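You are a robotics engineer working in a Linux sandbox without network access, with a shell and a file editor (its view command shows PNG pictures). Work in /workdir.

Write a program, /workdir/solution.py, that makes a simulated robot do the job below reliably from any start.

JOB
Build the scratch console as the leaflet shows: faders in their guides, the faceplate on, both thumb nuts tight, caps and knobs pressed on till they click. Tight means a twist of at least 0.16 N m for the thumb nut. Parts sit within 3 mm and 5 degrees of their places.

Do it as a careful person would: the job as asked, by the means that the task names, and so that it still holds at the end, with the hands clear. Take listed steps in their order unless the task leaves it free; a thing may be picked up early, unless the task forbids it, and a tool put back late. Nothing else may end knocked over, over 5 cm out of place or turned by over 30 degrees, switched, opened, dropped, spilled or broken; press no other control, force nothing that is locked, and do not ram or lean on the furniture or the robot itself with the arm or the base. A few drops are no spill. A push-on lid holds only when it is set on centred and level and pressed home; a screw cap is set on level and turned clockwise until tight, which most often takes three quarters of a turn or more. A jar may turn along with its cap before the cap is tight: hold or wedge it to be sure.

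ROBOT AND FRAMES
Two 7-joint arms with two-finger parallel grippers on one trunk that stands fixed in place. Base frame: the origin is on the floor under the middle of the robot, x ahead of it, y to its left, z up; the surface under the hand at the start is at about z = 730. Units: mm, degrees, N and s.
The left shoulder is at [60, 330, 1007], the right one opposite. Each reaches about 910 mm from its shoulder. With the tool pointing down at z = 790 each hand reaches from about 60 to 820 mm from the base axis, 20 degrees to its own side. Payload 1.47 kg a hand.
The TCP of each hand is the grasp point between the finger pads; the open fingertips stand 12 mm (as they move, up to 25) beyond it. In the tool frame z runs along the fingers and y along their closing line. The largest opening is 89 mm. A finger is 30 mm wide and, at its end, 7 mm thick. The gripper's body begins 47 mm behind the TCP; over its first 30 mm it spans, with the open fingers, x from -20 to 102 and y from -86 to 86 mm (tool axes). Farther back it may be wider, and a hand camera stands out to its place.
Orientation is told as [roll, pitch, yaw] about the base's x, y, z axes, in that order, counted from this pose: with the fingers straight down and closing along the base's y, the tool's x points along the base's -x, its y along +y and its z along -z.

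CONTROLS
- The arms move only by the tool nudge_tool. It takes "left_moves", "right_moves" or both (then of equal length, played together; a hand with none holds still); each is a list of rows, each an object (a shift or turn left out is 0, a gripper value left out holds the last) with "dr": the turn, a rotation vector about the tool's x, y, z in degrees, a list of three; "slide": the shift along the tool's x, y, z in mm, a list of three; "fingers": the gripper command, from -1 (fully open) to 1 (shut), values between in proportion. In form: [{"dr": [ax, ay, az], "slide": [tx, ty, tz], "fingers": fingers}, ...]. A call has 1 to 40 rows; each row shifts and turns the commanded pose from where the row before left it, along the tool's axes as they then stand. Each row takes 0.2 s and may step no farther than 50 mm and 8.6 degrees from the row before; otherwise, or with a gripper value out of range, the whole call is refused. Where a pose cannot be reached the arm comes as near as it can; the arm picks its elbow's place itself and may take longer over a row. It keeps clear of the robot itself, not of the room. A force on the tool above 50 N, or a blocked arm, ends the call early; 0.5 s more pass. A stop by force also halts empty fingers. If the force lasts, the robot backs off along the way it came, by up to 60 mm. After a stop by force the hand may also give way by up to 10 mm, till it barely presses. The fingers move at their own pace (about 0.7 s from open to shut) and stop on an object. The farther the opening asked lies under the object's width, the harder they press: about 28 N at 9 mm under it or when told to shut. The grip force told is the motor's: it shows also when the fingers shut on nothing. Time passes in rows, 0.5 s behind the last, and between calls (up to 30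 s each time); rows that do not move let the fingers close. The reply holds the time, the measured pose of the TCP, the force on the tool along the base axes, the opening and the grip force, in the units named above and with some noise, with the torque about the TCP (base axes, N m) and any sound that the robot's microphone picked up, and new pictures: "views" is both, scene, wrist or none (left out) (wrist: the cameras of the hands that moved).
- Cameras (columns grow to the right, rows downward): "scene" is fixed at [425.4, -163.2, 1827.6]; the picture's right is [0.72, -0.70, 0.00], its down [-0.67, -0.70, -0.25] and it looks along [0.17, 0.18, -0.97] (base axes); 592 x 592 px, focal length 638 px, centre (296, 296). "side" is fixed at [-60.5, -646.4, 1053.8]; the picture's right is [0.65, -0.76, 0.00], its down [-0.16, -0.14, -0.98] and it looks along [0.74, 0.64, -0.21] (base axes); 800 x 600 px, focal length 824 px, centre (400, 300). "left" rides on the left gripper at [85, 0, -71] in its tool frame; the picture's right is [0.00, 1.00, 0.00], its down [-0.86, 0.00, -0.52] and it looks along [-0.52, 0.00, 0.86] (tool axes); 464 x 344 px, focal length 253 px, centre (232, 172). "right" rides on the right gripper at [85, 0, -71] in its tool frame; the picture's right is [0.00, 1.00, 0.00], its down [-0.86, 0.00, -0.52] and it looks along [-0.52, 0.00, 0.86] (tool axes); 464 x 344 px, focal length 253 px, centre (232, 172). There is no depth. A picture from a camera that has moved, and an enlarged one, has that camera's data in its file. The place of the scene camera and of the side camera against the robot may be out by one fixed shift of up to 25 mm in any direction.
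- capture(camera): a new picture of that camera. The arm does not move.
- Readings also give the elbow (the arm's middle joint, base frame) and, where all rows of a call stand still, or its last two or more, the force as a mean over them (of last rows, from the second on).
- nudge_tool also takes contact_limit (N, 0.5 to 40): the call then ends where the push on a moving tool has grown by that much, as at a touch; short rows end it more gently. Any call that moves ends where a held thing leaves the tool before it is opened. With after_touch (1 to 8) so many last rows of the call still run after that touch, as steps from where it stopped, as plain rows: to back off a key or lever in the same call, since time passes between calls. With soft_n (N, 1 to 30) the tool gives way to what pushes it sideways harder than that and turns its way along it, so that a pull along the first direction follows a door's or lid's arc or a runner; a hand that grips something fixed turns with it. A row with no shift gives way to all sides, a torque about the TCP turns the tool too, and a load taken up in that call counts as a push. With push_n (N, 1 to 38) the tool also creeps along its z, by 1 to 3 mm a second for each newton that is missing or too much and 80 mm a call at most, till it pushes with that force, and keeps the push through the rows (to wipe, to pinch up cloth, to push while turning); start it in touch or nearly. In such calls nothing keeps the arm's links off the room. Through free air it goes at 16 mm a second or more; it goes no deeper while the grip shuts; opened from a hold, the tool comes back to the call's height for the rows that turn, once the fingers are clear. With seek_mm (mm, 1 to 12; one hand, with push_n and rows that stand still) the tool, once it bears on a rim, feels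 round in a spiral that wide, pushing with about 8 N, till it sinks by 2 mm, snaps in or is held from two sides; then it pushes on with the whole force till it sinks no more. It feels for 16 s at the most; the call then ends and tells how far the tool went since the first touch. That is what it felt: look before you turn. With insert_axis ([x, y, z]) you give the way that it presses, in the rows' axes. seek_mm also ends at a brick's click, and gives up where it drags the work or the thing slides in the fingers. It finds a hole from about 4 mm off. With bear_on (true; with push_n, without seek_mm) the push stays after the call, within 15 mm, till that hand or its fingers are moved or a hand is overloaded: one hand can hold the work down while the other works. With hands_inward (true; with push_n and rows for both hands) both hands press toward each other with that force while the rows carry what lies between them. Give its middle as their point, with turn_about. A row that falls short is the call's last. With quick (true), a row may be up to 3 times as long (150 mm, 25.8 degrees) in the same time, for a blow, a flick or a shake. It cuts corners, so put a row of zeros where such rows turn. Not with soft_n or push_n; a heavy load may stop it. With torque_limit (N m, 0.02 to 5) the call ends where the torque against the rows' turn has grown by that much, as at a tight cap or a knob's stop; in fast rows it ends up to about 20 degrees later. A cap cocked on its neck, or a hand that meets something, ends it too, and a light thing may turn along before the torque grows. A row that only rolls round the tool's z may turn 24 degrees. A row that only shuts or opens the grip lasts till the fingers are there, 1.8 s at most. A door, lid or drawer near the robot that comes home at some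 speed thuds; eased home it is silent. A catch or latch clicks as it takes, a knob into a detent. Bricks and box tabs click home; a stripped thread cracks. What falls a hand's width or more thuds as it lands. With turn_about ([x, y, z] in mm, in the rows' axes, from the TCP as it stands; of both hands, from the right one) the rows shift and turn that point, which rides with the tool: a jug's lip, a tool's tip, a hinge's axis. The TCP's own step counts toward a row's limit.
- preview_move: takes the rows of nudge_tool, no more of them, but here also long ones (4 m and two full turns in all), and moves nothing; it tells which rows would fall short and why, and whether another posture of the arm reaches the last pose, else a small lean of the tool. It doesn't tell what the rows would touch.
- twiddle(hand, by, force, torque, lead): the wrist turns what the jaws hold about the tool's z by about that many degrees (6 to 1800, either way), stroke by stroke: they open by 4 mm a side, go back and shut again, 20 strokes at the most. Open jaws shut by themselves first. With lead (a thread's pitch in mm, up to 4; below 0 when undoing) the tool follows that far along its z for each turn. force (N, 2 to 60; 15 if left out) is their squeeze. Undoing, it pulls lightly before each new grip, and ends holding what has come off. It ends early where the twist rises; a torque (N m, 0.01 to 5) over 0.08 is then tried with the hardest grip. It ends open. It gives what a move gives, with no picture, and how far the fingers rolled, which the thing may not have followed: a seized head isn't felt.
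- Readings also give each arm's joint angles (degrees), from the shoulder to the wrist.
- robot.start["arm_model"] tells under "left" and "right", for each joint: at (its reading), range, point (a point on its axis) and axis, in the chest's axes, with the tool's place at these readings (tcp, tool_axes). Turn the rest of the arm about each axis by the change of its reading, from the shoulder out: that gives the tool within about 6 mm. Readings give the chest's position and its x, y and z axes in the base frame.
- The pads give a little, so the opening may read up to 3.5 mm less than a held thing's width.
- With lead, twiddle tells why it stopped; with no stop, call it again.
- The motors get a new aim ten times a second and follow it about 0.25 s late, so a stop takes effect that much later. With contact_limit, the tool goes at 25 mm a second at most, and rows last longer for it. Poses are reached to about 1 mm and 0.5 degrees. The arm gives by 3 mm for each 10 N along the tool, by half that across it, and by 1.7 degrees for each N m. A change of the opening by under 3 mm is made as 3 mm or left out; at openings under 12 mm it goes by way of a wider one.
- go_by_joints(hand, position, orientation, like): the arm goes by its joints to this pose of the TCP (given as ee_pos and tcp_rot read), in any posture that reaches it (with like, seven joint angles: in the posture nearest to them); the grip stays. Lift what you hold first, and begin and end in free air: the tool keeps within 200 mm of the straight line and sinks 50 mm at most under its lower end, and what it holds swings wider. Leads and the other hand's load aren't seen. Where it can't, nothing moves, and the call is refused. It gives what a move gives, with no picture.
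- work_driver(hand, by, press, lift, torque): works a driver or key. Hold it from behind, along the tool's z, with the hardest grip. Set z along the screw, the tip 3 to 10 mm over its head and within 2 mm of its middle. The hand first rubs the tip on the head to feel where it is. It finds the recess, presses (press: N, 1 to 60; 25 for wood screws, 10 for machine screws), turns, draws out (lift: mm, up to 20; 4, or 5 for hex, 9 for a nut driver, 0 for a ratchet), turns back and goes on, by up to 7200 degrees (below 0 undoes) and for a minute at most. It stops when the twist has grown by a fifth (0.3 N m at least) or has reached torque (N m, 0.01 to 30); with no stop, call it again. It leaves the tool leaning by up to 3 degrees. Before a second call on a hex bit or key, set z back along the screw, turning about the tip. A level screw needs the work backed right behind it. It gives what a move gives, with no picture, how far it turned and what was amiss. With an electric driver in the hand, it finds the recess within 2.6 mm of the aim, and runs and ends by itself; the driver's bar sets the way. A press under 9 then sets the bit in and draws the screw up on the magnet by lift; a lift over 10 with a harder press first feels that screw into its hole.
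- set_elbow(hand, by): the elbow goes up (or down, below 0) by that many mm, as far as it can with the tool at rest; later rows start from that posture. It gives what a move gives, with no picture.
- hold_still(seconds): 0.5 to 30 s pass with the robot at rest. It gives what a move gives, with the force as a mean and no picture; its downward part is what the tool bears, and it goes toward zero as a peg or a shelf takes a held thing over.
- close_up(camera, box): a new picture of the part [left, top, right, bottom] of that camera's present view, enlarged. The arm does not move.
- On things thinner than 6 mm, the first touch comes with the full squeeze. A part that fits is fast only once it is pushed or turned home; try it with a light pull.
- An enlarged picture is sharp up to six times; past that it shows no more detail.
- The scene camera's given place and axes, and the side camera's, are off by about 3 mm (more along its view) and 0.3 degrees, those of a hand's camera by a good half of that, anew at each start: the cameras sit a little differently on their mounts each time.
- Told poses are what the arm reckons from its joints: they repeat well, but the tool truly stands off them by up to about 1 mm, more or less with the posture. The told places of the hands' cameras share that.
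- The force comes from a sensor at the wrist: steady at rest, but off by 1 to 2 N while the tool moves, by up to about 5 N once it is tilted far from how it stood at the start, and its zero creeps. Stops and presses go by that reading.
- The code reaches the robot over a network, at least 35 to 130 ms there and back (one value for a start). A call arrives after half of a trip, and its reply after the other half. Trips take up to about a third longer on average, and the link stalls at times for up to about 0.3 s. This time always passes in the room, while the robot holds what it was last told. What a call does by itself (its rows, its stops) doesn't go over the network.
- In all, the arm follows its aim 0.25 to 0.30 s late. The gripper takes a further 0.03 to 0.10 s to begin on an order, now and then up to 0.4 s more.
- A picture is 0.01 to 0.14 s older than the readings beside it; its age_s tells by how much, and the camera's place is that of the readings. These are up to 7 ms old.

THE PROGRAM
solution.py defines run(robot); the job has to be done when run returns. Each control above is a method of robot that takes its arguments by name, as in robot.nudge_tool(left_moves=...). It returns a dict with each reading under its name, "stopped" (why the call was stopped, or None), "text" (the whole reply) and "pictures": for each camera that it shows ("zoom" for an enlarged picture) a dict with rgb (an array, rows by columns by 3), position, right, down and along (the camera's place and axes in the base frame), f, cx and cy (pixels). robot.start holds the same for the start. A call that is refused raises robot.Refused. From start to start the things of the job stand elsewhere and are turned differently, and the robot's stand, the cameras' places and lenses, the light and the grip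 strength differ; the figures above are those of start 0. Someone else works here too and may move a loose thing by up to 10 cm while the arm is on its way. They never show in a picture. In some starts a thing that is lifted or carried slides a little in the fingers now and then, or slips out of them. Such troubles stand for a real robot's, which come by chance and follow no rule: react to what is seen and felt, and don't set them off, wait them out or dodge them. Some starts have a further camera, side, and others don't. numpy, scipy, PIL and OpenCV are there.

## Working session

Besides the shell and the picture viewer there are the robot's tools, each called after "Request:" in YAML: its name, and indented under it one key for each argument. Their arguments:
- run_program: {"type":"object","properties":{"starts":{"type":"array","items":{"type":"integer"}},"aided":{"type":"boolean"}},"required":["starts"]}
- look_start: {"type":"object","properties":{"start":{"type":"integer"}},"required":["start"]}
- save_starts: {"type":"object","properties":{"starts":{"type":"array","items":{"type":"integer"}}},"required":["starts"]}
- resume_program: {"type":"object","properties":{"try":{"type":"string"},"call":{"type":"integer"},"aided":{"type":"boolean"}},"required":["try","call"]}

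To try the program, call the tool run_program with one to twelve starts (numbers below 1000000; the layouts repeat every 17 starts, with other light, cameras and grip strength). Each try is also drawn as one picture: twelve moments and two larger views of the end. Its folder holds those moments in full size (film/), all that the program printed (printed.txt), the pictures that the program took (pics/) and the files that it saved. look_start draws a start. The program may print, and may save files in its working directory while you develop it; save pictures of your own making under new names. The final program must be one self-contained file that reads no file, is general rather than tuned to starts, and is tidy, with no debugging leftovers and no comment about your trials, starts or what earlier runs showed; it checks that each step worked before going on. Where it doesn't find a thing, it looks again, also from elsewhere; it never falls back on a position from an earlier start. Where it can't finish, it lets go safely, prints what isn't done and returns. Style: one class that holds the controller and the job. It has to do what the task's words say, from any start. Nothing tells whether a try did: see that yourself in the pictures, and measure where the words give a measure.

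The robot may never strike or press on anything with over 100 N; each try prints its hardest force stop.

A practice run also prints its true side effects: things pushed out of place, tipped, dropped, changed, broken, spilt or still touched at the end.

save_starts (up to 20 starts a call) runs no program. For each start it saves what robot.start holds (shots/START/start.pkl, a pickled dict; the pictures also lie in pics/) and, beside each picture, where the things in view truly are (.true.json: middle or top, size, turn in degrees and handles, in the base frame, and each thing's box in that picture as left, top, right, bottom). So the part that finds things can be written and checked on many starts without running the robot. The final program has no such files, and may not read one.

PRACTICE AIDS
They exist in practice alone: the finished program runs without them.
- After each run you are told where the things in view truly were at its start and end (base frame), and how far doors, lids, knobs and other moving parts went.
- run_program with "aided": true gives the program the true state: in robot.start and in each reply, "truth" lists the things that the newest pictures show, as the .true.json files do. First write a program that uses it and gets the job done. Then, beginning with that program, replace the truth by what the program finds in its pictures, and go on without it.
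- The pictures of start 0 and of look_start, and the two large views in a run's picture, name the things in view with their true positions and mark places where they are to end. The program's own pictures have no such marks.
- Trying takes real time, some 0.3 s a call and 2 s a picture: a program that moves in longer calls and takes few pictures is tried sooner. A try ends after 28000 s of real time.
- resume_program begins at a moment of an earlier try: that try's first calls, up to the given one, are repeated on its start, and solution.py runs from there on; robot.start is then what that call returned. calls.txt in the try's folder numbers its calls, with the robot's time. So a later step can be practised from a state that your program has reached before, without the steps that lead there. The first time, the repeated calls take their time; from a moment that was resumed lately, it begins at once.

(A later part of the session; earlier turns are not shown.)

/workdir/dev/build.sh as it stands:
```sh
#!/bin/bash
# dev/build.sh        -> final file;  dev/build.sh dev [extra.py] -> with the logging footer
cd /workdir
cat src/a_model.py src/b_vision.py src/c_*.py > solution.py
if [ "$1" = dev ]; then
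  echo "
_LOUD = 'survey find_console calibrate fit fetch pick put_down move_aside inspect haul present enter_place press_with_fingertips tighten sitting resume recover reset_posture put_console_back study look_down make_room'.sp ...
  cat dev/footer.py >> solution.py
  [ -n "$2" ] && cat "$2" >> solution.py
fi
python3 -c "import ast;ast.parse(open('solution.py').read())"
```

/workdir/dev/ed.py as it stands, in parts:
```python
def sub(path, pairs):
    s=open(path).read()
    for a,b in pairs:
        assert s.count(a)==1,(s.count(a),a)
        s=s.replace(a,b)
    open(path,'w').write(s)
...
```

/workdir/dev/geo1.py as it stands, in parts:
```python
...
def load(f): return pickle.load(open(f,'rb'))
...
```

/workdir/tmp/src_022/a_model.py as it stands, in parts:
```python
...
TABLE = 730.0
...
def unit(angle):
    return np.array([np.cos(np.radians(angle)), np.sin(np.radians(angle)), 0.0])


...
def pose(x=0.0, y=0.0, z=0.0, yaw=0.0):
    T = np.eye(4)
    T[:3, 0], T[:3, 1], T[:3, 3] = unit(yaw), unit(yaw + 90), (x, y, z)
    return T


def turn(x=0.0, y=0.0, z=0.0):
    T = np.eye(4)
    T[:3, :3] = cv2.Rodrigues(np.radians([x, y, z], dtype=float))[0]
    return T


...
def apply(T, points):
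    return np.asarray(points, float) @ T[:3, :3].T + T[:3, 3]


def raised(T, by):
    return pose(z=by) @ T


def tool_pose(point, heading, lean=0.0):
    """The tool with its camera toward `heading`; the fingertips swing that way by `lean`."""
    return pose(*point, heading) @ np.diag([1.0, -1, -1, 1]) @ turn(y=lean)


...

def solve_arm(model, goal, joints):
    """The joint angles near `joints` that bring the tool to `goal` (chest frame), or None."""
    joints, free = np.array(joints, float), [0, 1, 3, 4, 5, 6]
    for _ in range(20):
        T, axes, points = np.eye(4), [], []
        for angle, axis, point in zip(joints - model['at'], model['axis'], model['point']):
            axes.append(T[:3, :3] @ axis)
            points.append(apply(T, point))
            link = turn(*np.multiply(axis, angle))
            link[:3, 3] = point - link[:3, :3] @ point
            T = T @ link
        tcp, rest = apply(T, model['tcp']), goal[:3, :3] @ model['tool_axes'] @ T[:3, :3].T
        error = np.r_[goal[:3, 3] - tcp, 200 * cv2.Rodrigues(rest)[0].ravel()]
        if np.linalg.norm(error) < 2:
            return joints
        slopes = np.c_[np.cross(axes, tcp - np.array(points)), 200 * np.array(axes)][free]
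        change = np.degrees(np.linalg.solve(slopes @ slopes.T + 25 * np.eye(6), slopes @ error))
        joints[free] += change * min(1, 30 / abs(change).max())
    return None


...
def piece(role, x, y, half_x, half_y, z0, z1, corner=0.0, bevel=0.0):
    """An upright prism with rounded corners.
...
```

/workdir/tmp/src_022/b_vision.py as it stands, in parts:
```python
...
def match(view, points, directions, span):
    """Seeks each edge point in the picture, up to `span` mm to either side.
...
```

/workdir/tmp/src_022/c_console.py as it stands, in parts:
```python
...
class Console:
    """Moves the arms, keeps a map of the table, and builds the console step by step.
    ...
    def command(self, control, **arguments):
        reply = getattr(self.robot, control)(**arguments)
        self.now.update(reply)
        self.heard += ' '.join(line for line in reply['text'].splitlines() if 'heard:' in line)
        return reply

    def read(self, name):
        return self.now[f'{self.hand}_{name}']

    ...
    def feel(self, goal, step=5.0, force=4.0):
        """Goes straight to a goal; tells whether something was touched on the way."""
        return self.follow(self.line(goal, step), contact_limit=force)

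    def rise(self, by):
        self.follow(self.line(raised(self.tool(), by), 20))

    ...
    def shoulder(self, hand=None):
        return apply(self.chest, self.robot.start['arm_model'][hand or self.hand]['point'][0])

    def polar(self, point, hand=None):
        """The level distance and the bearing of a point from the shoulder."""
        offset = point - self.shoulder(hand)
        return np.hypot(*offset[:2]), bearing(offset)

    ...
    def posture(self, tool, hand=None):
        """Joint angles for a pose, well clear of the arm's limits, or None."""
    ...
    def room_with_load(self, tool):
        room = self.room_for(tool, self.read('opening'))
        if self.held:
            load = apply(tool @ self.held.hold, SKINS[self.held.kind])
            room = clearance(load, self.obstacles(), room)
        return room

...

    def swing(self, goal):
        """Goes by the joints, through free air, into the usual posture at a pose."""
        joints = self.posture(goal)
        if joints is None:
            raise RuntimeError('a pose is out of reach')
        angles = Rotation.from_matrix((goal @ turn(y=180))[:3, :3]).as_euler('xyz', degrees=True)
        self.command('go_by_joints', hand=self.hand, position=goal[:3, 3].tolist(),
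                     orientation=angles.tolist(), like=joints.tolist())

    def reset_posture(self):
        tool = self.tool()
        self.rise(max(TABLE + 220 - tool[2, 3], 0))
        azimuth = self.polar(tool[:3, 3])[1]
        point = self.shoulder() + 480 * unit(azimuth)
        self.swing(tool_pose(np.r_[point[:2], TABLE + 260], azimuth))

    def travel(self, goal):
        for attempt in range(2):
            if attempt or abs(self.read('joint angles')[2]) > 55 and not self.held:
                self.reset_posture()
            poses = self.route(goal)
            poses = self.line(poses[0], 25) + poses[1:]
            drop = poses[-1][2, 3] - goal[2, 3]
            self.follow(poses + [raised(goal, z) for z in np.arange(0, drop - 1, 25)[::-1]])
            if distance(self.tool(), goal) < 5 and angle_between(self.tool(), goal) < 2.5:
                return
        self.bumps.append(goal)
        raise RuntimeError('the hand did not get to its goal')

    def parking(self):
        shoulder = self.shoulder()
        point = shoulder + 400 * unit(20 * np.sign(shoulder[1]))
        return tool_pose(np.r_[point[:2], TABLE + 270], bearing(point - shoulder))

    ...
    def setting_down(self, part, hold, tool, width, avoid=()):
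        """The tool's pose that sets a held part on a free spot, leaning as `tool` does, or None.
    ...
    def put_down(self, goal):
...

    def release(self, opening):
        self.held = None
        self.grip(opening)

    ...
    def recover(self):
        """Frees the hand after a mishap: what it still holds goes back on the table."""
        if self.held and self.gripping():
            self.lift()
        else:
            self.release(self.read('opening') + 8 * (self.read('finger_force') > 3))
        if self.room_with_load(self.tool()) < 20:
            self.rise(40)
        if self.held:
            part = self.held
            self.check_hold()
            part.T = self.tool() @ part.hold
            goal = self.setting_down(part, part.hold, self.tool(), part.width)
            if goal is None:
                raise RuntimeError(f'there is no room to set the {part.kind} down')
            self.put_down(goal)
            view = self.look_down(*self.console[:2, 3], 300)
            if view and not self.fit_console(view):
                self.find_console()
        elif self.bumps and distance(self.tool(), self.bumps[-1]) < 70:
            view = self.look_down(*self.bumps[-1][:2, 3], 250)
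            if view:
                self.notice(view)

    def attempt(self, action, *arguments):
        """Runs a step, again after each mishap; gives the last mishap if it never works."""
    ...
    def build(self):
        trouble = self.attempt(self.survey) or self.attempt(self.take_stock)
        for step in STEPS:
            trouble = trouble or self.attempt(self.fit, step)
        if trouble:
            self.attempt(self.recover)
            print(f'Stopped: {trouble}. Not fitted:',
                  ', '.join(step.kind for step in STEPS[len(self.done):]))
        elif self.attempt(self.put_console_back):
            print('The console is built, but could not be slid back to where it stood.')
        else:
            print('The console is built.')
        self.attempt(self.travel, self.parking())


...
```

```bash
cd /workdir; cat > dev/flips.py <<'E'
import glob,re,numpy as np
tot=0;fl=0;J=[]
for f in sorted(glob.glob('runs/0[12][0-9]_*/log.txt')):
    if f<'runs/017': continue
    L=open(f).read().split('\n'); prev=False; n=0; k=0; resets=sum('reset_posture' in l and '!!' not in l for l in L)
    for i,l in enumerate(L):
        m=re.match(r'\s*travel (<.*?>).*\[([-\d\s]+)\]$',l)
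        if m:
            j=np.array(m.group(2).split(),int); n+=1
            bad=j[5]<-5
            if bad and not prev: k+=1; print('   ',m.group(1),j)
            prev=bad
    print(f,n,'flips',k,'resets',resets,'short',sum('out of reach, approached' in l for l in L))
E
python3 dev/flips.py | cut -c1-150 | tail -90
```

```text
runs/017_start12/log.txt 177 flips 0 resets 4 short 0
runs/017_start13/log.txt 197 flips 0 resets 3 short 0
runs/017_start15/log.txt 241 flips 0 resets 9 short 0
    <457.4 -94.8 830.8 x66 t45> [ -58   42   87  149   60  -11 -114]
    <634.2 -193.4 807.0 x-18 t60> [ 84  67 -65 132   0 -22  75]
runs/017_start16/log.txt 123 flips 2 resets 4 short 0
    <451.2 -92.9 834.4 x66 t45> [ -60   43   88  151   55  -11 -108]
runs/017_start17/log.txt 158 flips 1 resets 8 short 0
    <502.8 83.8 856.1 x-64 t45> [-55  37  80 146  24  -6 -77]
runs/017_start37/log.txt 136 flips 1 resets 7 short 0
runs/018_start30/log.txt 141 flips 0 resets 9 short 0
runs/018_start35/log.txt 49 flips 0 resets 1 short 0
runs/018_start36/log.txt 213 flips 0 resets 11 short 0
runs/018_start38/log.txt 324 flips 0 resets 14 short 0
    <519.9 -194.3 831.3 x54 t45> [-71  41  78 150  18  -7 -78]
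runs/018_start43/log.txt 140 flips 1 resets 7 short 0
    <516.6 -203.6 780.9 x-19 t45> [ 73  36 -33 144  58 -26   8]
runs/018_start45/log.txt 288 flips 1 resets 15 short 0
    <612.8 -337.6 807.1 x-43 t60> [ 80  70 -63 134  33  -7  57]
runs/019_start38/log.txt 136 flips 1 resets 5 short 0
runs/019_start45/log.txt 190 flips 0 resets 10 short 0
    <638.8 -214.2 807.0 x42 t60> [-52  59  49 129 -40 -25 -32]
runs/019_start46/log.txt 161 flips 1 resets 9 short 0
    <499.6 -32.8 834.0 x68 t45> [-40  40  74 138  44  -8 -95]
runs/019_start48/log.txt 137 flips 1 resets 9 short 0
    <547.0 -176.6 807.0 x79 t60> [ -50   73   59   93 -173  -39   77]
runs/019_start49/log.txt 210 flips 1 resets 12 short 1
    <634.1 -193.1 807.0 x-18 t60> [ 87  76 -76 130 -34 -23 112]
runs/019_start50/log.txt 124 flips 1 resets 5 short 0
    <453.7 -94.4 833.4 x66 t45> [-61  41  84 154  26 -11 -83]
runs/021_start51/log.txt 626 flips 1 resets 33 short 9
runs/021_start52/log.txt 232 flips 0 resets 10 short 0
runs/021_start53/log.txt 287 flips 0 resets 23 short 0
    <493.5 -33.6 834.6 x68 t45> [-42  40  72 142  22  -9 -76]
    <502.9 86.3 853.5 x-64 t45> [-56  37  79 146  21  -6 -75]
runs/021_start54/log.txt 242 flips 2 resets 18 short 0
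runs/021_start56/log.txt 75 flips 0 resets 2 short 0
    <526.3 -85.9 834.6 x63 t45> [-49  40  69 142   4  -7 -62]
    <499.5 -282.0 807.1 x88 t60> [ -49   63   38   91 -155  -59   52]
runs/021_start57/log.txt 195 flips 2 resets 10 short 0
    <542.8 -155.8 807.0 x81 t60> [ -46   72   58   93 -171  -39   76]
runs/022_start58/log.txt 353 flips 1 resets 16 short 0
    <521.7 -190.8 835.2 x54 t45> [-70  40  69 149 -32  -7 -36]
runs/022_start59/log.txt 240 flips 1 resets 12 short 0
    <519.8 -191.4 830.2 x54 t45> [-70  41  75 151   4  -8 -66]
runs/022_start60/log.txt 289 flips 1 resets 12 short 0
    <455.9 -91.2 836.1 x66 t45> [-59  38  68 152 -41 -10 -27]
runs/022_start61/log.txt 344 flips 1 resets 28 short 0
runs/022_start62/log.txt 217 flips 0 resets 15 short 0
    <500.3 85.0 855.1 x-64 t45> [-57  38  78 147   9  -6 -65]
    <537.3 -221.9 807.0 x74 t60> [ -58   71   60   99 -173  -37   76]
runs/022_start63/log.txt 155 flips 2 resets 16 short 23
```

```bash
cd /workdir; cat dev/plan.py | head -40; ls shots | head -30; cat > dev/tpath.py <<'E'
import sys,pickle; sys.path.insert(0,'.')
import numpy as np
exec(open('src/a_model.py').read()); exec(open('src/b_vision.py').read()); exec(open('src/c_console.py').read())
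np.set_printoptions(suppress=True,precision=0,linewidth=200)
class R: 
    start=pickle.load(open('shots/12/start.pkl','rb')); Refused=Exception
c=Console(R)
model=R.start['arm_model']['right']
print({k:np.round(v,2).tolist() for k,v in model.items() if k in('range','at')})
def fk(j):
    T=np.eye(4)
    for angle,axis,point in zip(np.array(j)-model['at'],model['axis'],model['point']):
        link=turn(*np.multiply(axis,angle)); link[:3,3]=point-link[:3,:3]@point; T=T@link
    P=pose(*model['tcp']); P[:3,:3]=np.transpose(model['tool_axes'])
    return c.chest@T@P
for j in ([-0.8,70.5,-14.4,24.2,-168.2,-86.0,116.2],[-44.0,33.6,77.4,127.4,-7.6,10.4,-40.3],[-67.8,20.6,93.3,135.2,36.8,13.4,-76.1],[-58,60,70,95,-173,-30,76],[8.1,57.5,-44.2,27.5,-157.7,-95.8,113.8]):
    j=np.array(j,float); T=fk(j); az=c.polar(T[:3,3])[1]; p=c.shoulder()+480*unit(az)
    g=tool_pose(np.r_[p[:2],TABLE+260],az); e=c.posture(g)
    print(j,'->',e)
    for t in np.linspace(0,1,9):
        X=fk(j+t*(e-j)); print('   ',X[:3,3], np.round(X[:3,2],2).tolist())
E
python3 dev/tpath.py
```

```text
"""offline planner coverage: plan.py kind n [console_x console_y done]"""
import sys, pickle, time
exec(open('src/a_model.py').read()+open('src/b_vision.py').read()+open('src/c_console.py').read())
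np.set_printoptions(suppress=True,precision=1,linewidth=170)
def make(cx=560,cy=0,done=4):
    robot=SimpleNamespace(start=pickle.load(open('shots/0/start.pkl','rb')))
    c=Console(robot); c.console=pose(cx,cy,TABLE); c.done=STEPS[:done]
    for s in c.done: c.pieces+=s.pieces
    c.table=np.array([(225,-540),(1050,-540),(1050,800),(225,800)],np.float32)
    c.room=[(pose(z=TABLE),[piece('block',0,0,3000,3000,-100,GRAZE-MARGIN),piece('block',0,-790,3000,100,0,1000),piece('block',1250,0,100,3000,0,1000)]),
            (pose(900,0,TABLE)@turn(y=17),[piece('block',60,0,63,215,-10,275)])]
    return c
def solve(c,part,step):
    trace=[]
    for _ in range(8):
        c.hand=hands_for(part.kind)[0]; part.sure=True
        if c.fitting_grasp(part,step): return trace,True
        for c.hand in hands_for(part.kind):
            plan=c.moving_plan(part)
            if plan: break
        if not plan:
            def haul(shift): c.console=pose(*shift)@c.console; trace.append('haul%s'%shift[:2].round())
            c.haul=haul
            try: c.make_room(part); continue
            except RuntimeError: return trace,False
        g,goal=plan; part.T=goal@g.hold; part.T=levelling(part.kind,part.T,middle(part))@part.T; part.T=raised(part.T,TABLE-underside(part))
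        trace.append(c.hand[0]+'%.0f'%part.T[2,2])
    return trace,False
if __name__=='__main__':
    rng=np.random.default_rng(); c=make(*map(int,sys.argv[3:])); kind=sys.argv[1]; step=next(s for s in STEPS if s.kind==kind)
    n=0; t0=time.time(); import collections; cnt=collections.Counter()
    while n<int(sys.argv[2]):
        k=rng.integers(len(RESTS[kind])); x,y=(rng.uniform(240,880),rng.uniform(-530,350)) if rng.random()<0.3 else c.console[:2,3]+rng.uniform(-1,1,2)*(175,150)
        on=abs(x-c.console[0,3])<115 and abs(y-c.console[1,3])<90
        z=TABLE+(DECK if c.plate_on() else rng.choice([BOARD,GUIDE]))*on
        part=SimpleNamespace(kind=kind,T=pose(x,y,z,rng.uniform(0,360))@RESTS[kind][k][0])
        if clearance(apply(part.T,SKINS[kind]),c.obstacles()[1:])<-0.01: continue
        n+=1; c.parts=[part]; C0=c.console; tr,ok=solve(c,part,step); c.console=C0; cnt[len(tr) if ok else 'fail']+=1
        if not ok or len(tr)>4 or 'haul' in str(tr): print('FAIL' if not ok else 'long',k,round(x),round(y),round(z-TABLE),tr)
    print(kind,cnt,'%.1fs each'%((time.time()-t0)/n))
0
1
10
11
12
13
14
15
16
2
3
4
5
6
7
8
9
{'at': [81.55, -30.14, -47.55, 119.33, -22.01, 82.63, -138.86], 'range': [[-175.0, 175.0], [-116.0, 118.0], [-175.0, 175.0], [-3.0, 181.0], [-175.0, 175.0], [-95.0, 178.0], [-175.0, 175.0]]}
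[  -1.   70.  -14.   24. -168.  -86.  116.] -> [ -4.   1.   0. 112.  -0.  67.  -0.]
    [ 623. -368.  861.] [-0.0, -0.03, -1.0]
    [ 704. -290.  898.] [0.34, 0.29, -0.89]
    [ 782. -243.  986.] [0.66, 0.42, -0.62]
    [ 840. -254. 1088.] [0.89, 0.3, -0.34]
    [ 862. -317. 1158.] [0.97, 0.01, -0.23]
    [ 839. -396. 1167.] [0.9, -0.28, -0.34]
    [ 772. -444. 1118.] [0.68, -0.41, -0.61]
    [ 667. -433. 1045.] [0.36, -0.3, -0.88]
    [ 539. -362.  990.] [0.0, -0.0, -1.0]
[-44.  34.  77. 127.  -8.  10. -40.] -> [ 35.   1.   0. 112.  -0.  67.  -0.]
    [544.   9. 950.] [0.26, 0.65, -0.71]
    [527.   9. 903.] [0.17, 0.54, -0.82]
    [513.   0. 874.] [0.1, 0.42, -0.9]
    [503. -12. 863.] [0.06, 0.3, -0.95]
    [496. -24. 868.] [0.04, 0.2, -0.98]
    [490. -34. 887.] [0.03, 0.11, -0.99]
    [481. -42. 916.] [0.02, 0.05, -1.0]
    [469. -48. 951.] [0.02, 0.01, -1.0]
    [453. -54. 990.] [0.0, 0.0, -1.0]
[-68.  21.  93. 135.  37.  13. -76.] -> [ 27.   1.   0. 112.  -0.  67.  -0.]
    [543. -85. 950.] [0.33, 0.62, -0.71]
    [532. -70. 926.] [0.23, 0.6, -0.77]
    [521. -62. 909.] [0.13, 0.54, -0.83]
    [512. -60. 900.] [0.06, 0.47, -0.88]
    [505. -64. 901.] [0.01, 0.38, -0.93]
    [499. -72. 912.] [-0.01, 0.28, -0.96]
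    [496. -82. 932.] [-0.02, 0.18, -0.98]
    [492. -96. 958.] [-0.01, 0.09, -1.0]
    [ 488. -113.  990.] [0.0, 0.0, -1.0]
[ -58.   60.   70.   95. -173.  -30.   76.] -> [ 11.   1.   0. 112.  -0.  67.  -0.]
    [ 621. -220.  929.] [0.47, 0.74, -0.48]
    [ 660. -175.  933.] [0.58, 0.66, -0.48]
    [ 702. -163.  929.] [0.7, 0.48, -0.53]
    [ 732. -183.  925.] [0.76, 0.23, -0.61]
    [ 741. -222.  929.] [0.73, -0.03, -0.68]
    [ 720. -264.  941.] [0.61, -0.24, -0.76]
    [ 672. -289.  955.] [0.42, -0.33, -0.85]
    [ 605. -282.  969.] [0.2, -0.25, -0.95]
    [ 531. -238.  990.] [0.0, 0.0, -1.0]
[   8.   58.  -44.   28. -158.  -96.  114.] -> [ -7.   1.   0. 112.  -0.  67.  -0.]
    [ 593. -393. 1016.] [0.04, -0.26, -0.96]
    [ 679. -344. 1023.] [0.42, 0.1, -0.9]
    [ 759. -311. 1093.] [0.74, 0.29, -0.6]
    [ 814. -332. 1187.] [0.94, 0.19, -0.27]
    [ 831. -403. 1247.] [0.99, -0.1, -0.12]
    [ 808. -482. 1235.] [0.89, -0.39, -0.24]
    [ 749. -517. 1160.] [0.67, -0.48, -0.56]
    [ 657. -482. 1062.] [0.37, -0.33, -0.87]
    [ 537. -387.  990.] [0.0, -0.0, -1.0]
```

```bash
cd /workdir; cat dev/ed.py; cat > tmp/e1.py <<'E'
import sys; sys.path.insert(0,'dev')
from ed import *
sub(A,[('''def solve_arm(model, goal, joints):
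    """The joint angles near `joints` that bring the tool to `goal` (chest frame), or None."""
    joints, free = np.array(joints, float), [0, 1, 3, 4, 5, 6]
    for _ in range(20):
        T, axes, points = np.eye(4), [], []
        for angle, axis, point in zip(joints - model['at'], model['axis'], model['point']):
            axes.append(T[:3, :3] @ axis)
            points.append(apply(T, point))
            link = turn(*np.multiply(axis, angle))
            link[:3, 3] = point - link[:3, :3] @ point
            T = T @ link
        tcp, rest = apply(T, model['tcp']), goal[:3, :3] @ model['tool_axes'] @ T[:3, :3].T
        error = np.r_[goal[:3, 3] - tcp, 200 * cv2.Rodrigues(rest)[0].ravel()]
        if np.linalg.norm(error) < 2:
            return joints
        slopes = np.c_[np.cross(axes, tcp - np.array(points)), 200 * np.array(axes)][free]
''','''def arm_chain(model, joints):
    """The tool's pose at these joint angles, each joint's axis and a point on it (chest frame)."""
    T, tool, axes, points = np.eye(4), pose(*model['tcp']), [], []
    tool[:3, :3] = np.transpose(model['tool_axes'])
    for angle, axis, point in zip(joints - model['at'], model['axis'], model['point']):
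        axes.append(T[:3, :3] @ axis)
        points.append(apply(T, point))
        link = turn(*np.multiply(axis, angle))
        link[:3, 3] = point - link[:3, :3] @ point
        T = T @ link
    return T @ tool, np.array(axes), np.array(points)


def solve_arm(model, goal, joints):
    """The joint angles near `joints` that bring the tool to `goal` (chest frame), or None."""
    joints, free = np.array(joints, float), [0, 1, 3, 4, 5, 6]
    for _ in range(20):
        tool, axes, points = arm_chain(model, joints)
        rest = cv2.Rodrigues(goal[:3, :3] @ tool[:3, :3].T)[0].ravel()
        error = np.r_[goal[:3, 3] - tool[:3, 3], 200 * rest]
        if np.linalg.norm(error) < 2:
            return joints
        slopes = np.c_[np.cross(axes, tool[:3, 3] - points), 200 * axes][free]
''')])
sub(C,[('''    def swing(self, goal):
        """Goes by the joints, through free air, into the usual posture at a pose."""
        joints = self.posture(goal)
        if joints is None:
            raise RuntimeError('a pose is out of reach')
        angles = Rotation.from_matrix((goal @ turn(y=180))[:3, :3]).as_euler('xyz', degrees=True)
        self.command('go_by_joints', hand=self.hand, position=goal[:3, 3].tolist(),
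                     orientation=angles.tolist(), like=joints.tolist())
''','''    def go_by_joints(self, goal, joints):
        """Goes to a pose in the posture nearest to these joint angles; tells whether it could."""
        angles = Rotation.from_matrix((goal @ turn(y=180))[:3, :3]).as_euler('xyz', degrees=True)
        try:
            self.command('go_by_joints', hand=self.hand, position=goal[:3, 3].tolist(),
                         orientation=angles.tolist(), like=joints.tolist())
        except self.robot.Refused:
            return False
        return True

    def swing(self, goal):
        """Goes through free air into the usual posture at a pose, in stages if need be."""
        model, usual = self.robot.start['arm_model'][self.hand], self.posture(goal)
        if usual is None:
            raise RuntimeError('a pose is out of reach')
        for joints in np.linspace(self.read('joint angles'), usual, 7)[1:]:
            if self.go_by_joints(goal, usual):
                return
            stage = self.chest @ arm_chain(model, joints)[0]
            stage = raised(stage, max(goal[2, 3] - 30 - stage[2, 3], 0))
            if self.room_with_load(stage) > 25:
                self.go_by_joints(stage, joints)
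        raise RuntimeError('the arm did not get into its usual posture')

    def contorted(self):
        """Whether the wrist has flipped over, or the elbow of an empty hand has swung far out."""
        joints = self.read('joint angles')
        return joints[5] < 0 and abs(joints[4]) > 110 or abs(joints[2]) > 55 and not self.held
'''),
("if attempt or abs(self.read('joint angles')[2]) > 55 and not self.held:","if attempt or self.contorted():"),
('''            goal = self.setting_down(part, part.hold, self.tool(), part.width)
            if goal is None:
                raise RuntimeError(f'there is no room to set the {part.kind} down')
            self.put_down(goal)
''','''            goal = self.setting_down(part, part.hold, self.tool(), part.width)
            if goal is None:
                self.let_go()
            else:
                self.put_down(goal)
'''),
('''    def release(self, opening):
''','''    def let_go(self):
        """Lowers the held part where it is until it bears on something, and leaves it there."""
        if self.held:
            self.feel(raised(self.tool(), TABLE - self.tool()[2, 3]))
            self.release(self.read('opening') + 8)
            self.rise(50)

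    def release(self, opening):
'''),
('''            self.attempt(self.recover)
            print(''','''            self.attempt(self.recover)
            self.attempt(self.let_go)
            print(''')])
E
python3 tmp/e1.py; grep -n "" runs/022_start63/calls.txt | sed -n 648,668p | cut -c1-150; grep -n "2607\|2606\|2605" runs/022_start61/calls.txt | cut -c1-150
```

```text
def sub(path, pairs):
    s=open(path).read()
    for a,b in pairs:
        assert s.count(a)==1,(s.count(a),a)
        s=s.replace(a,b)
    open(path,'w').write(s)
def between(path, a, b, text):
    s=open(path).read(); i=s.index(a); j=s.index(b,i)
    open(path,'w').write(s[:i]+text+s[j:])
A,B,C,F='src/a_model.py','src/b_vision.py','src/c_console.py','dev/footer.py'
648:648 1415.5 s close_up
649:649 1418.9 s nudge_tool
650:650 1420.5 s nudge_tool
651:651 1421.7 s nudge_tool
652:652 1423.6 s nudge_tool
653:653 1426.7 s nudge_tool
654:654 1428.2 s nudge_tool
655:655 1430.3 s nudge_tool
656:656 1430.4 s close_up
657:657 1431.9 s nudge_tool
658:658 1433.1 s nudge_tool
659:659 1435.2 s nudge_tool
660:660 1435.3 s close_up
661:661 1436.9 s nudge_tool
662:662 1438.0 s nudge_tool
663:663 1440.1 s nudge_tool
664:664 1440.2 s close_up
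665:665 1441.8 s nudge_tool
666:666 1443.2 s nudge_tool
667:667 1445.2 s nudge_tool
668:668 1445.3 s close_up
1195:1195 2607.0 s nudge_tool
```

Request:
save_starts:
  starts: [61,63]

```text
shots/61: start.pkl, pics/000_scene.true.json, pics/000_right.true.json, pics/000_left.true.json, pics/000_side.true.json
shots/63: start.pkl, pics/000_scene.true.json, pics/000_right.true.json, pics/000_left.true.json, pics/000_side.true.json
```

```bash
cd /workdir; cat > dev/tswing.py <<'E'

def run(robot):
    c = Console(robot); _C[0] = c
    for c.hand in ('left', 'right'):
        c.swing(c.parking())
    c.room = [(pose(z=TABLE), [piece('block', 0, 0, 3000, 3000, -100, 90)]), (pose(880,0,TABLE)@turn(y=17),[piece('block',60,0,63,215,-10,275)])]
    model = robot.start['arm_model']['right']
    go = c.go_by_joints
    def told(T, j):
        r = go(T, j); print('  ', r, T[:3, 3], np.round(c.read('joint angles')).astype(int)); return r
    for j in ([-0.8,70.5,-14.4,24.2,-168.2,-86.0,116.2],[-44.0,33.6,77.4,127.4,-7.6,10.4,-40.3],[-67.8,20.6,93.3,135.2,36.8,13.4,-76.1],[-58,60,70,95,-173,-30,76],[8.1,57.5,-44.2,27.5,-157.7,-93,113.8]):
        c.go_by_joints = go
        for q in np.linspace(c.read('joint angles'), j, 9)[1:]:
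            T = c.chest @ arm_chain(model, q)[0]
            go(raised(T, max(860 - T[2, 3], 0)), q)
        print('from', np.round(c.read('joint angles')).astype(int), c.tool()[:3, 3], c.contorted())
        c.go_by_joints = told
        try: c.reset_posture()
        except RuntimeError as e: print('FAILED', e)
E
dev/build.sh dev dev/tswing.py; python3 dev/plan.py 'channel cap' 10
```

```text
channel cap Counter({2: 4, 1: 4, 3: 2}) 0.4s each
```

Request:
run_program:
  starts: [63]
  aided: true

```text
start 63: the program ran to its end; ended at 85 s after 52 calls; force stops 0; side effects: none; picture: runs/024_start63/film.png
truly, at the start (base frame, mm): channel fader middle [645.0, -194.0, 751.0], turned 66.0 degrees; channel fader middle [644.0, -450.0, 751.0], turned -14.0 degrees; crossfader middle [671.0, -334.0, 751.0], turned -39.0 degrees; faceplate middle [561.0, 328.0, 740.0], turned -154.0 degrees; channel fader cap middle [535.0, -140.0, 736.0], turned 154.0 degrees; channel fader cap middle [531.0, -268.0, 736.0], turned 51.0 degrees; crossfader cap middle [592.0, -267.0, 736.0], turned 131.0 degrees; thumb nut middle [570.0, -219.0, 739.0], turned -156.0 degrees; thumb nut middle [404.0, -221.0, 739.0], turned -126.0 degrees; filter knob middle [512.0, -218.0, 740.0], turned 90.0 degrees; master knob middle [418.0, -6.0, 740.0], turned 4.0 degrees; filter knob middle [475.0, -429.0, 740.0], turned -8.0 degrees; console chassis middle [580.0, 0.0, 773.0], turned -90.0 degrees
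truly, at the end (base frame, mm): channel fader middle [645.0, -194.0, 751.0], turned 66.0 degrees; channel fader middle [644.0, -450.0, 751.0], turned -14.0 degrees; crossfader middle [671.0, -334.0, 751.0], turned -39.0 degrees; faceplate middle [561.0, 328.0, 740.0], turned -154.0 degrees; channel fader cap middle [535.0, -140.0, 736.0], turned 154.0 degrees; channel fader cap middle [531.0, -268.0, 736.0], turned 51.0 degrees; crossfader cap middle [592.0, -267.0, 736.0], turned 131.0 degrees; thumb nut middle [570.0, -219.0, 739.0], turned -156.0 degrees; thumb nut middle [404.0, -221.0, 739.0], turned -126.0 degrees; filter knob middle [512.0, -218.0, 740.0], turned 90.0 degrees; master knob middle [418.0, -6.0, 740.0], turned 4.0 degrees; filter knob middle [475.0, -429.0, 740.0], turned -8.0 degrees
from [   2   71  -30   26 -154  -86  112] [ 623.5 -367.6  861.1] True
   True [ 539.2 -362.   990. ] [  7   1 -11 112   0  67   0]
from [-44  33  77 128  -6  10 -41] [543.9   8.7 949.1] True
   True [453.5 -54.6 990. ] [ 28   1   7 112   0  67   0]
from [-68  22  94 136  33  12 -73] [542.7 -85.4 950.1] True
   True [ 488.4 -112.9  990. ] [ 18   1   9 112   0  67   0]
from [ -57   58   66   96 -165  -30   69] [ 620.6 -219.8  929.8] True
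   True [ 531.2 -237.4  990. ] [  6   1   5 112   0  67   0]
from [  11   58  -56   31 -148  -93  110] [ 604.8 -396.9 1013. ] True
   True [ 536.6 -388.5  990. ] [ 12   1 -19 112   0  67   0]
```

```bash
cd /workdir; python3 - <<'E'
import pickle,numpy as np
s=pickle.load(open('shots/63/start.pkl','rb'))
def plain(x):
    if isinstance(x,dict): return {k:plain(v) for k,v in x.items()}
    return np.asarray(x).tolist()
open('dev/tswing2.py','w').write('''
_MODEL = %r
def run(robot):
    c = Console.__new__(Console); _C[0] = c
    robot.start.setdefault('arm_model', _MODEL)
    c.robot, c.now, c.heard, c.hand, c.held, c.console, c.parts, c.bumps = robot, dict(robot.start), '', 'right', None, None, [], []
    c.chest = pose(*%r); c.chest[:3, :3] = np.transpose(%r)
    c.room = [(pose(z=TABLE), [piece('block', 0, 0, 3000, 3000, -100, 90)]), (pose(880,0,TABLE)@turn(y=17),[piece('block',60,0,63,215,-10,275)])]
    go = c.go_by_joints
    def told(T, j):
        r = go(T, j); print('  ', r, T[:3, 3], np.round(c.read('joint angles')).astype(int), c.read('opening')); return r
    print('from', np.round(c.read('joint angles')).astype(int), c.tool()[:3, 3], c.contorted(), c.read('opening'))
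    c.go_by_joints = told
    try: c.reset_posture()
    except RuntimeError as e: print('FAILED', e)
''' % (plain(s['arm_model']), plain(s['chest position']), plain(s['chest axes'])))
E
dev/build.sh dev dev/tswing2.py
```

```text
(no output)
```

Request:
resume_program:
  try: "022_start63"
  call: 653
  aided: true

```text
start 63: the program ran to its end; ended at 1429 s after 13 calls; force stops 0; side effects: mx nut0 is still touched; picture: runs/025_start63/film.png
truly, at the start (base frame, mm): channel fader middle [645.0, -194.0, 751.0], turned 66.0 degrees; channel fader middle [644.0, -450.0, 751.0], turned -14.0 degrees; crossfader middle [671.0, -334.0, 751.0], turned -39.0 degrees; faceplate middle [561.0, 328.0, 740.0], turned -154.0 degrees; channel fader cap middle [535.0, -140.0, 736.0], turned 154.0 degrees; channel fader cap middle [531.0, -268.0, 736.0], turned 51.0 degrees; crossfader cap middle [592.0, -267.0, 736.0], turned 131.0 degrees; thumb nut middle [570.0, -219.0, 739.0], turned -156.0 degrees; thumb nut middle [404.0, -221.0, 739.0], turned -126.0 degrees; filter knob middle [512.0, -218.0, 740.0], turned 90.0 degrees; master knob middle [418.0, -6.0, 740.0], turned 4.0 degrees; filter knob middle [475.0, -429.0, 740.0], turned -8.0 degrees; console chassis middle [580.0, 0.0, 773.0], turned -90.0 degrees
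truly, at the end (base frame, mm): channel fader middle [541.0, -57.0, 794.0], turned 89.0 degrees; channel fader middle [541.0, 52.0, 794.0], turned -90.0 degrees; crossfader middle [465.0, -2.0, 794.0], turned -180.0 degrees; faceplate middle [549.0, -3.0, 806.0], turned -91.0 degrees; channel fader cap middle [459.0, -159.0, 739.0], turned 105.0 degrees; channel fader cap middle [532.0, -269.0, 736.0], turned 45.0 degrees; crossfader cap middle [596.0, -285.0, 736.0], turned 80.0 degrees; thumb nut middle [619.0, -377.0, 840.0], turned 77.0 degrees; thumb nut middle [653.0, -83.0, 807.0], turned -14.0 degrees; filter knob middle [519.0, -254.0, 740.0], turned -174.0 degrees; master knob middle [305.0, 74.0, 740.0], turned 30.0 degrees; filter knob middle [475.0, -429.0, 740.0], turned -8.0 degrees; console chassis middle [549.0, -3.0, 773.0], turned -90.0 degrees
from [  -1   74  -15   25 -168  -82  116] [ 626.5 -369.5  812.4] True 24.1
   False [ 539.1 -363.4  990. ] [  -1   71  -16   23 -167  -86  116] 24.1
   False [ 732.7 -270.8  960. ] [  -1   71  -16   23 -167  -86  116] 24.1
   False [ 539.1 -363.4  990. ] [  -1   71  -16   23 -167  -86  116] 24.1
   False [ 825.8 -247.6 1056.3] [  -1   71  -16   23 -167  -86  116] 24.1
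   False [ 539.1 -363.4  990. ] [  -1   71  -16   23 -167  -86  116] 24.1
   False [ 863.2 -322.5 1159.4] [  -1   71  -16   23 -167  -86  116] 24.1
   False [ 539.1 -363.4  990. ] [  -1   71  -16   23 -167  -86  116] 24.1
   False [ 822.1 -422.  1157.2] [  -1   71  -16   23 -167  -86  116] 24.1
   False [ 539.1 -363.4  990. ] [  -1   71  -16   23 -167  -86  116] 24.1
   False [ 705.5 -447.1 1070. ] [  -1   71  -16   23 -167  -86  116] 24.1
   False [ 539.1 -363.4  990. ] [  -1   71  -16   23 -167  -86  116] 24.1
   False [ 539.1 -363.4  990. ] [  -1   71  -16   23 -167  -86  116] 24.1
!! t1428 swing: the arm did not get into its usual posture
FAILED the arm did not get into its usual posture
```

```bash
cd /workdir; python3 - <<'E'
s=open('dev/tswing2.py').read()
i=s.index("    c.go_by_joints = told")
s=s[:i]+'''    J = lambda: np.array(c.read('joint angles'))
    T0 = c.tool()
    print('same posture, nearer and higher'); told(pose(-60, 0, 60) @ T0, J())
    print('nearer still'); told(pose(-40, 0, 60) @ c.tool(), J())
    for a in (10, 20, 30, 45):
        T = c.tool(); print('lean', a)
        if told(T @ turn(y=a), J()): told(T, J())
    az = c.polar(c.tool()[:3, 3])[1]; p = c.shoulder() + 480 * unit(az)
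    g = tool_pose(np.r_[p[:2], TABLE + 260], az); e = c.posture(g)
    print('usual'); told(g, e)
    print('stages')
    for q in np.linspace(J(), e, 13)[1:]:
        told(c.chest @ arm_chain(_MODEL['right'], q)[0], q)
'''
open('dev/tswing3.py','w').write(s)
E
dev/build.sh dev dev/tswing3.py
```

```text
(no output)
```

Request:
resume_program:
  try: "022_start63"
  call: 653
  aided: true

```text
start 63: the program ran to its end; ended at 1453 s after 23 calls; force stops 0; side effects: mx nut0 is still touched; picture: runs/026_start63/film.png
truly, at the start (base frame, mm): channel fader middle [645.0, -194.0, 751.0], turned 66.0 degrees; channel fader middle [644.0, -450.0, 751.0], turned -14.0 degrees; crossfader middle [671.0, -334.0, 751.0], turned -39.0 degrees; faceplate middle [561.0, 328.0, 740.0], turned -154.0 degrees; channel fader cap middle [535.0, -140.0, 736.0], turned 154.0 degrees; channel fader cap middle [531.0, -268.0, 736.0], turned 51.0 degrees; crossfader cap middle [592.0, -267.0, 736.0], turned 131.0 degrees; thumb nut middle [570.0, -219.0, 739.0], turned -156.0 degrees; thumb nut middle [404.0, -221.0, 739.0], turned -126.0 degrees; filter knob middle [512.0, -218.0, 740.0], turned 90.0 degrees; master knob middle [418.0, -6.0, 740.0], turned 4.0 degrees; filter knob middle [475.0, -429.0, 740.0], turned -8.0 degrees; console chassis middle [580.0, 0.0, 773.0], turned -90.0 degrees
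truly, at the end (base frame, mm): channel fader middle [541.0, -57.0, 794.0], turned 89.0 degrees; channel fader middle [541.0, 52.0, 794.0], turned -90.0 degrees; crossfader middle [465.0, -2.0, 794.0], turned -180.0 degrees; faceplate middle [549.0, -3.0, 806.0], turned -91.0 degrees; channel fader cap middle [459.0, -159.0, 739.0], turned 105.0 degrees; channel fader cap middle [532.0, -269.0, 736.0], turned 45.0 degrees; crossfader cap middle [596.0, -285.0, 736.0], turned 80.0 degrees; thumb nut middle [530.0, -369.0, 968.0], turned 16.0 degrees; thumb nut middle [653.0, -83.0, 807.0], turned -14.0 degrees; filter knob middle [519.0, -254.0, 740.0], turned -174.0 degrees; master knob middle [305.0, 74.0, 740.0], turned 30.0 degrees; filter knob middle [475.0, -429.0, 740.0], turned -8.0 degrees; console chassis middle [549.0, -3.0, 773.0], turned -90.0 degrees
from [  -1   74  -15   25 -168  -82  116] [ 626.5 -369.5  812.4] True 24.1
same posture, nearer and higher
   True [ 566.5 -369.5  872.4] [  24   56  -58   72 -136  -76   90] 24.1
nearer still
   True [ 526.3 -369.2  932.5] [  31   46  -63   82 -141  -77   89] 24.1
lean 10
   True [ 526.2 -368.7  932.2] [  27   38  -58   88 -138  -73   84] 24.1
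   True [ 526.2 -368.7  932.2] [  30   44  -60   81 -143  -77   91] 24.1
lean 20
   True [ 526.4 -369.5  932.7] [  22   34  -54   94 -132  -71   76] 24.1
   True [ 526.4 -369.5  932.7] [  30   44  -60   81 -144  -76   91] 24.1
lean 30
   True [ 526.5 -370.2  933. ] [  12   29  -45  100 -126  -68   68] 24.1
   True [ 526.5 -370.2  933. ] [  30   44  -61   82 -143  -77   90] 24.1
lean 45
   True [ 526.4 -369.7  932.9] [   0   29  -38  108 -113  -72   51] 24.1
   True [ 526.4 -369.7  932.9] [  31   44  -62   82 -143  -76   90] 24.1
usual
   False [ 538.5 -370.4  990. ] [  31   44  -62   82 -143  -76   90] 24.1
stages
   True [ 590.9 -343.7  926.3] [  28   41  -56   84 -131  -64   83] 24.1
   True [ 655.  -327.3  944.8] [  25   37  -51   87 -119  -52   75] 24.1
   True [ 710.9 -327.8  980.2] [  22   34  -46   89 -107  -41   68] 24.1
   True [ 752.4 -347.  1021.5] [ 20  30 -42  92 -94 -29  59] 24.1
   True [ 775.6 -381.3 1057.8] [ 18  27 -39  93 -85 -18  56] 24.1
   True [ 779.4 -422.4 1080.4] [ 14  23 -32  97 -70  -5  44] 24.1
   True [ 765.3 -460.1 1085.4] [ 10  19 -26 100 -60   7  38] 24.1
   True [ 736.4 -484.5 1073.8] [  7  15 -21 102 -48  19  30] 24.1
   True [ 696.4 -488.7 1050.7] [  6  12 -17 104 -35  31  22] 24.1
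   True [ 648.6 -469.6 1023.8] [  5   8 -14 107 -23  43  15] 24.1
   True [ 595.5 -428.5 1001.3] [  4   5 -12 109 -11  55   7] 24.1
   True [ 538.5 -370.4  990. ] [  5   1 -10 112   0  67   0] 24.1
```

```bash
cd /workdir; cat > tmp/e2.py <<'E'
import sys; sys.path.insert(0,'dev')
from ed import *
sub(C,[('''usual, 7)[1:]:
            if self.go_by_joints(goal, usual):
                return
            stage = self.chest @ arm_chain(model, joints)[0]
            stage = raised(stage, max(goal[2, 3] - 30 - stage[2, 3], 0))
            if self.room_with_load(stage) > 25:
                self.go_by_joints(stage, joints)
''','''usual, 13)[1:]:
            if self.go_by_joints(goal, usual):
                return
            stage = self.chest @ arm_chain(model, joints)[0]
            if not any(self.room_with_load(T) > 25 and self.go_by_joints(T, joints)
                       for T in (stage, raised(stage, 40), raised(stage, 80))):
                break
''')])
E
python3 tmp/e2.py; dev/build.sh dev dev/tswing2.py
```

```text
(no output)
```

Request:
resume_program:
  try: "022_start63"
  call: 653
  aided: true

```text
start 63: the program ran to its end; ended at 1440 s after 16 calls; force stops 0; side effects: mx nut0 is still touched; picture: runs/027_start63/film.png
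truly, at the start (base frame, mm): channel fader middle [645.0, -194.0, 751.0], turned 66.0 degrees; channel fader middle [644.0, -450.0, 751.0], turned -14.0 degrees; crossfader middle [671.0, -334.0, 751.0], turned -39.0 degrees; faceplate middle [561.0, 328.0, 740.0], turned -154.0 degrees; channel fader cap middle [535.0, -140.0, 736.0], turned 154.0 degrees; channel fader cap middle [531.0, -268.0, 736.0], turned 51.0 degrees; crossfader cap middle [592.0, -267.0, 736.0], turned 131.0 degrees; thumb nut middle [570.0, -219.0, 739.0], turned -156.0 degrees; thumb nut middle [404.0, -221.0, 739.0], turned -126.0 degrees; filter knob middle [512.0, -218.0, 740.0], turned 90.0 degrees; master knob middle [418.0, -6.0, 740.0], turned 4.0 degrees; filter knob middle [475.0, -429.0, 740.0], turned -8.0 degrees; console chassis middle [580.0, 0.0, 773.0], turned -90.0 degrees
truly, at the end (base frame, mm): channel fader middle [541.0, -57.0, 794.0], turned 89.0 degrees; channel fader middle [541.0, 52.0, 794.0], turned -90.0 degrees; crossfader middle [465.0, -2.0, 794.0], turned -180.0 degrees; faceplate middle [549.0, -3.0, 806.0], turned -91.0 degrees; channel fader cap middle [459.0, -159.0, 739.0], turned 105.0 degrees; channel fader cap middle [532.0, -269.0, 736.0], turned 45.0 degrees; crossfader cap middle [596.0, -285.0, 736.0], turned 80.0 degrees; thumb nut middle [531.0, -362.0, 968.0], turned 16.0 degrees; thumb nut middle [653.0, -83.0, 807.0], turned -14.0 degrees; filter knob middle [519.0, -254.0, 740.0], turned -174.0 degrees; master knob middle [305.0, 74.0, 740.0], turned 30.0 degrees; filter knob middle [475.0, -429.0, 740.0], turned -8.0 degrees; console chassis middle [549.0, -3.0, 773.0], turned -90.0 degrees
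from [  -1   74  -15   25 -168  -82  116] [ 626.5 -369.5  812.4] True 24.1
   False [ 539.1 -363.4  990. ] [   0   72  -20   23 -163  -87  115] 24.1
   True [ 679.7 -318.6  880.5] [   0   66  -20   29 -147  -75  105] 24.1
   False [ 539.1 -363.4  990. ] [   0   66  -20   29 -147  -75  105] 24.1
   True [ 736.3 -277.2  925.8] [  -2   60  -13   36 -139  -61   97] 24.1
   False [ 539.1 -363.4  990. ] [  -2   60  -13   36 -139  -61   97] 24.1
   True [ 788.4 -255.8  990. ] [  -2   54  -13   44 -125  -48   88] 24.1
   False [ 539.1 -363.4  990. ] [  -2   54  -13   44 -125  -48   88] 24.1
   True [ 830.1 -260.6 1060.4] [  -2   48  -11   52 -111  -35   78] 24.1
   False [ 539.1 -363.4  990. ] [  -2   48  -11   52 -111  -35   78] 24.1
   True [ 856.7 -290.8 1122.2] [ -1  42 -13  60 -94 -24  67] 24.1
   False [ 539.1 -363.4  990. ] [ -1  42 -13  60 -94 -24  67] 24.1
   True [ 864.7 -338.5 1162.7] [ -1  36 -12  67 -81 -10  58] 24.1
   False [ 539.1 -363.4  990. ] [ -1  36 -12  67 -81 -10  58] 24.1
   True [ 852.9 -391.  1174.8] [ -1  31 -10  75 -67   2  48] 24.1
   True [ 539.1 -363.4  990. ] [ -4   1   0 112   0  67   0] 24.1
```

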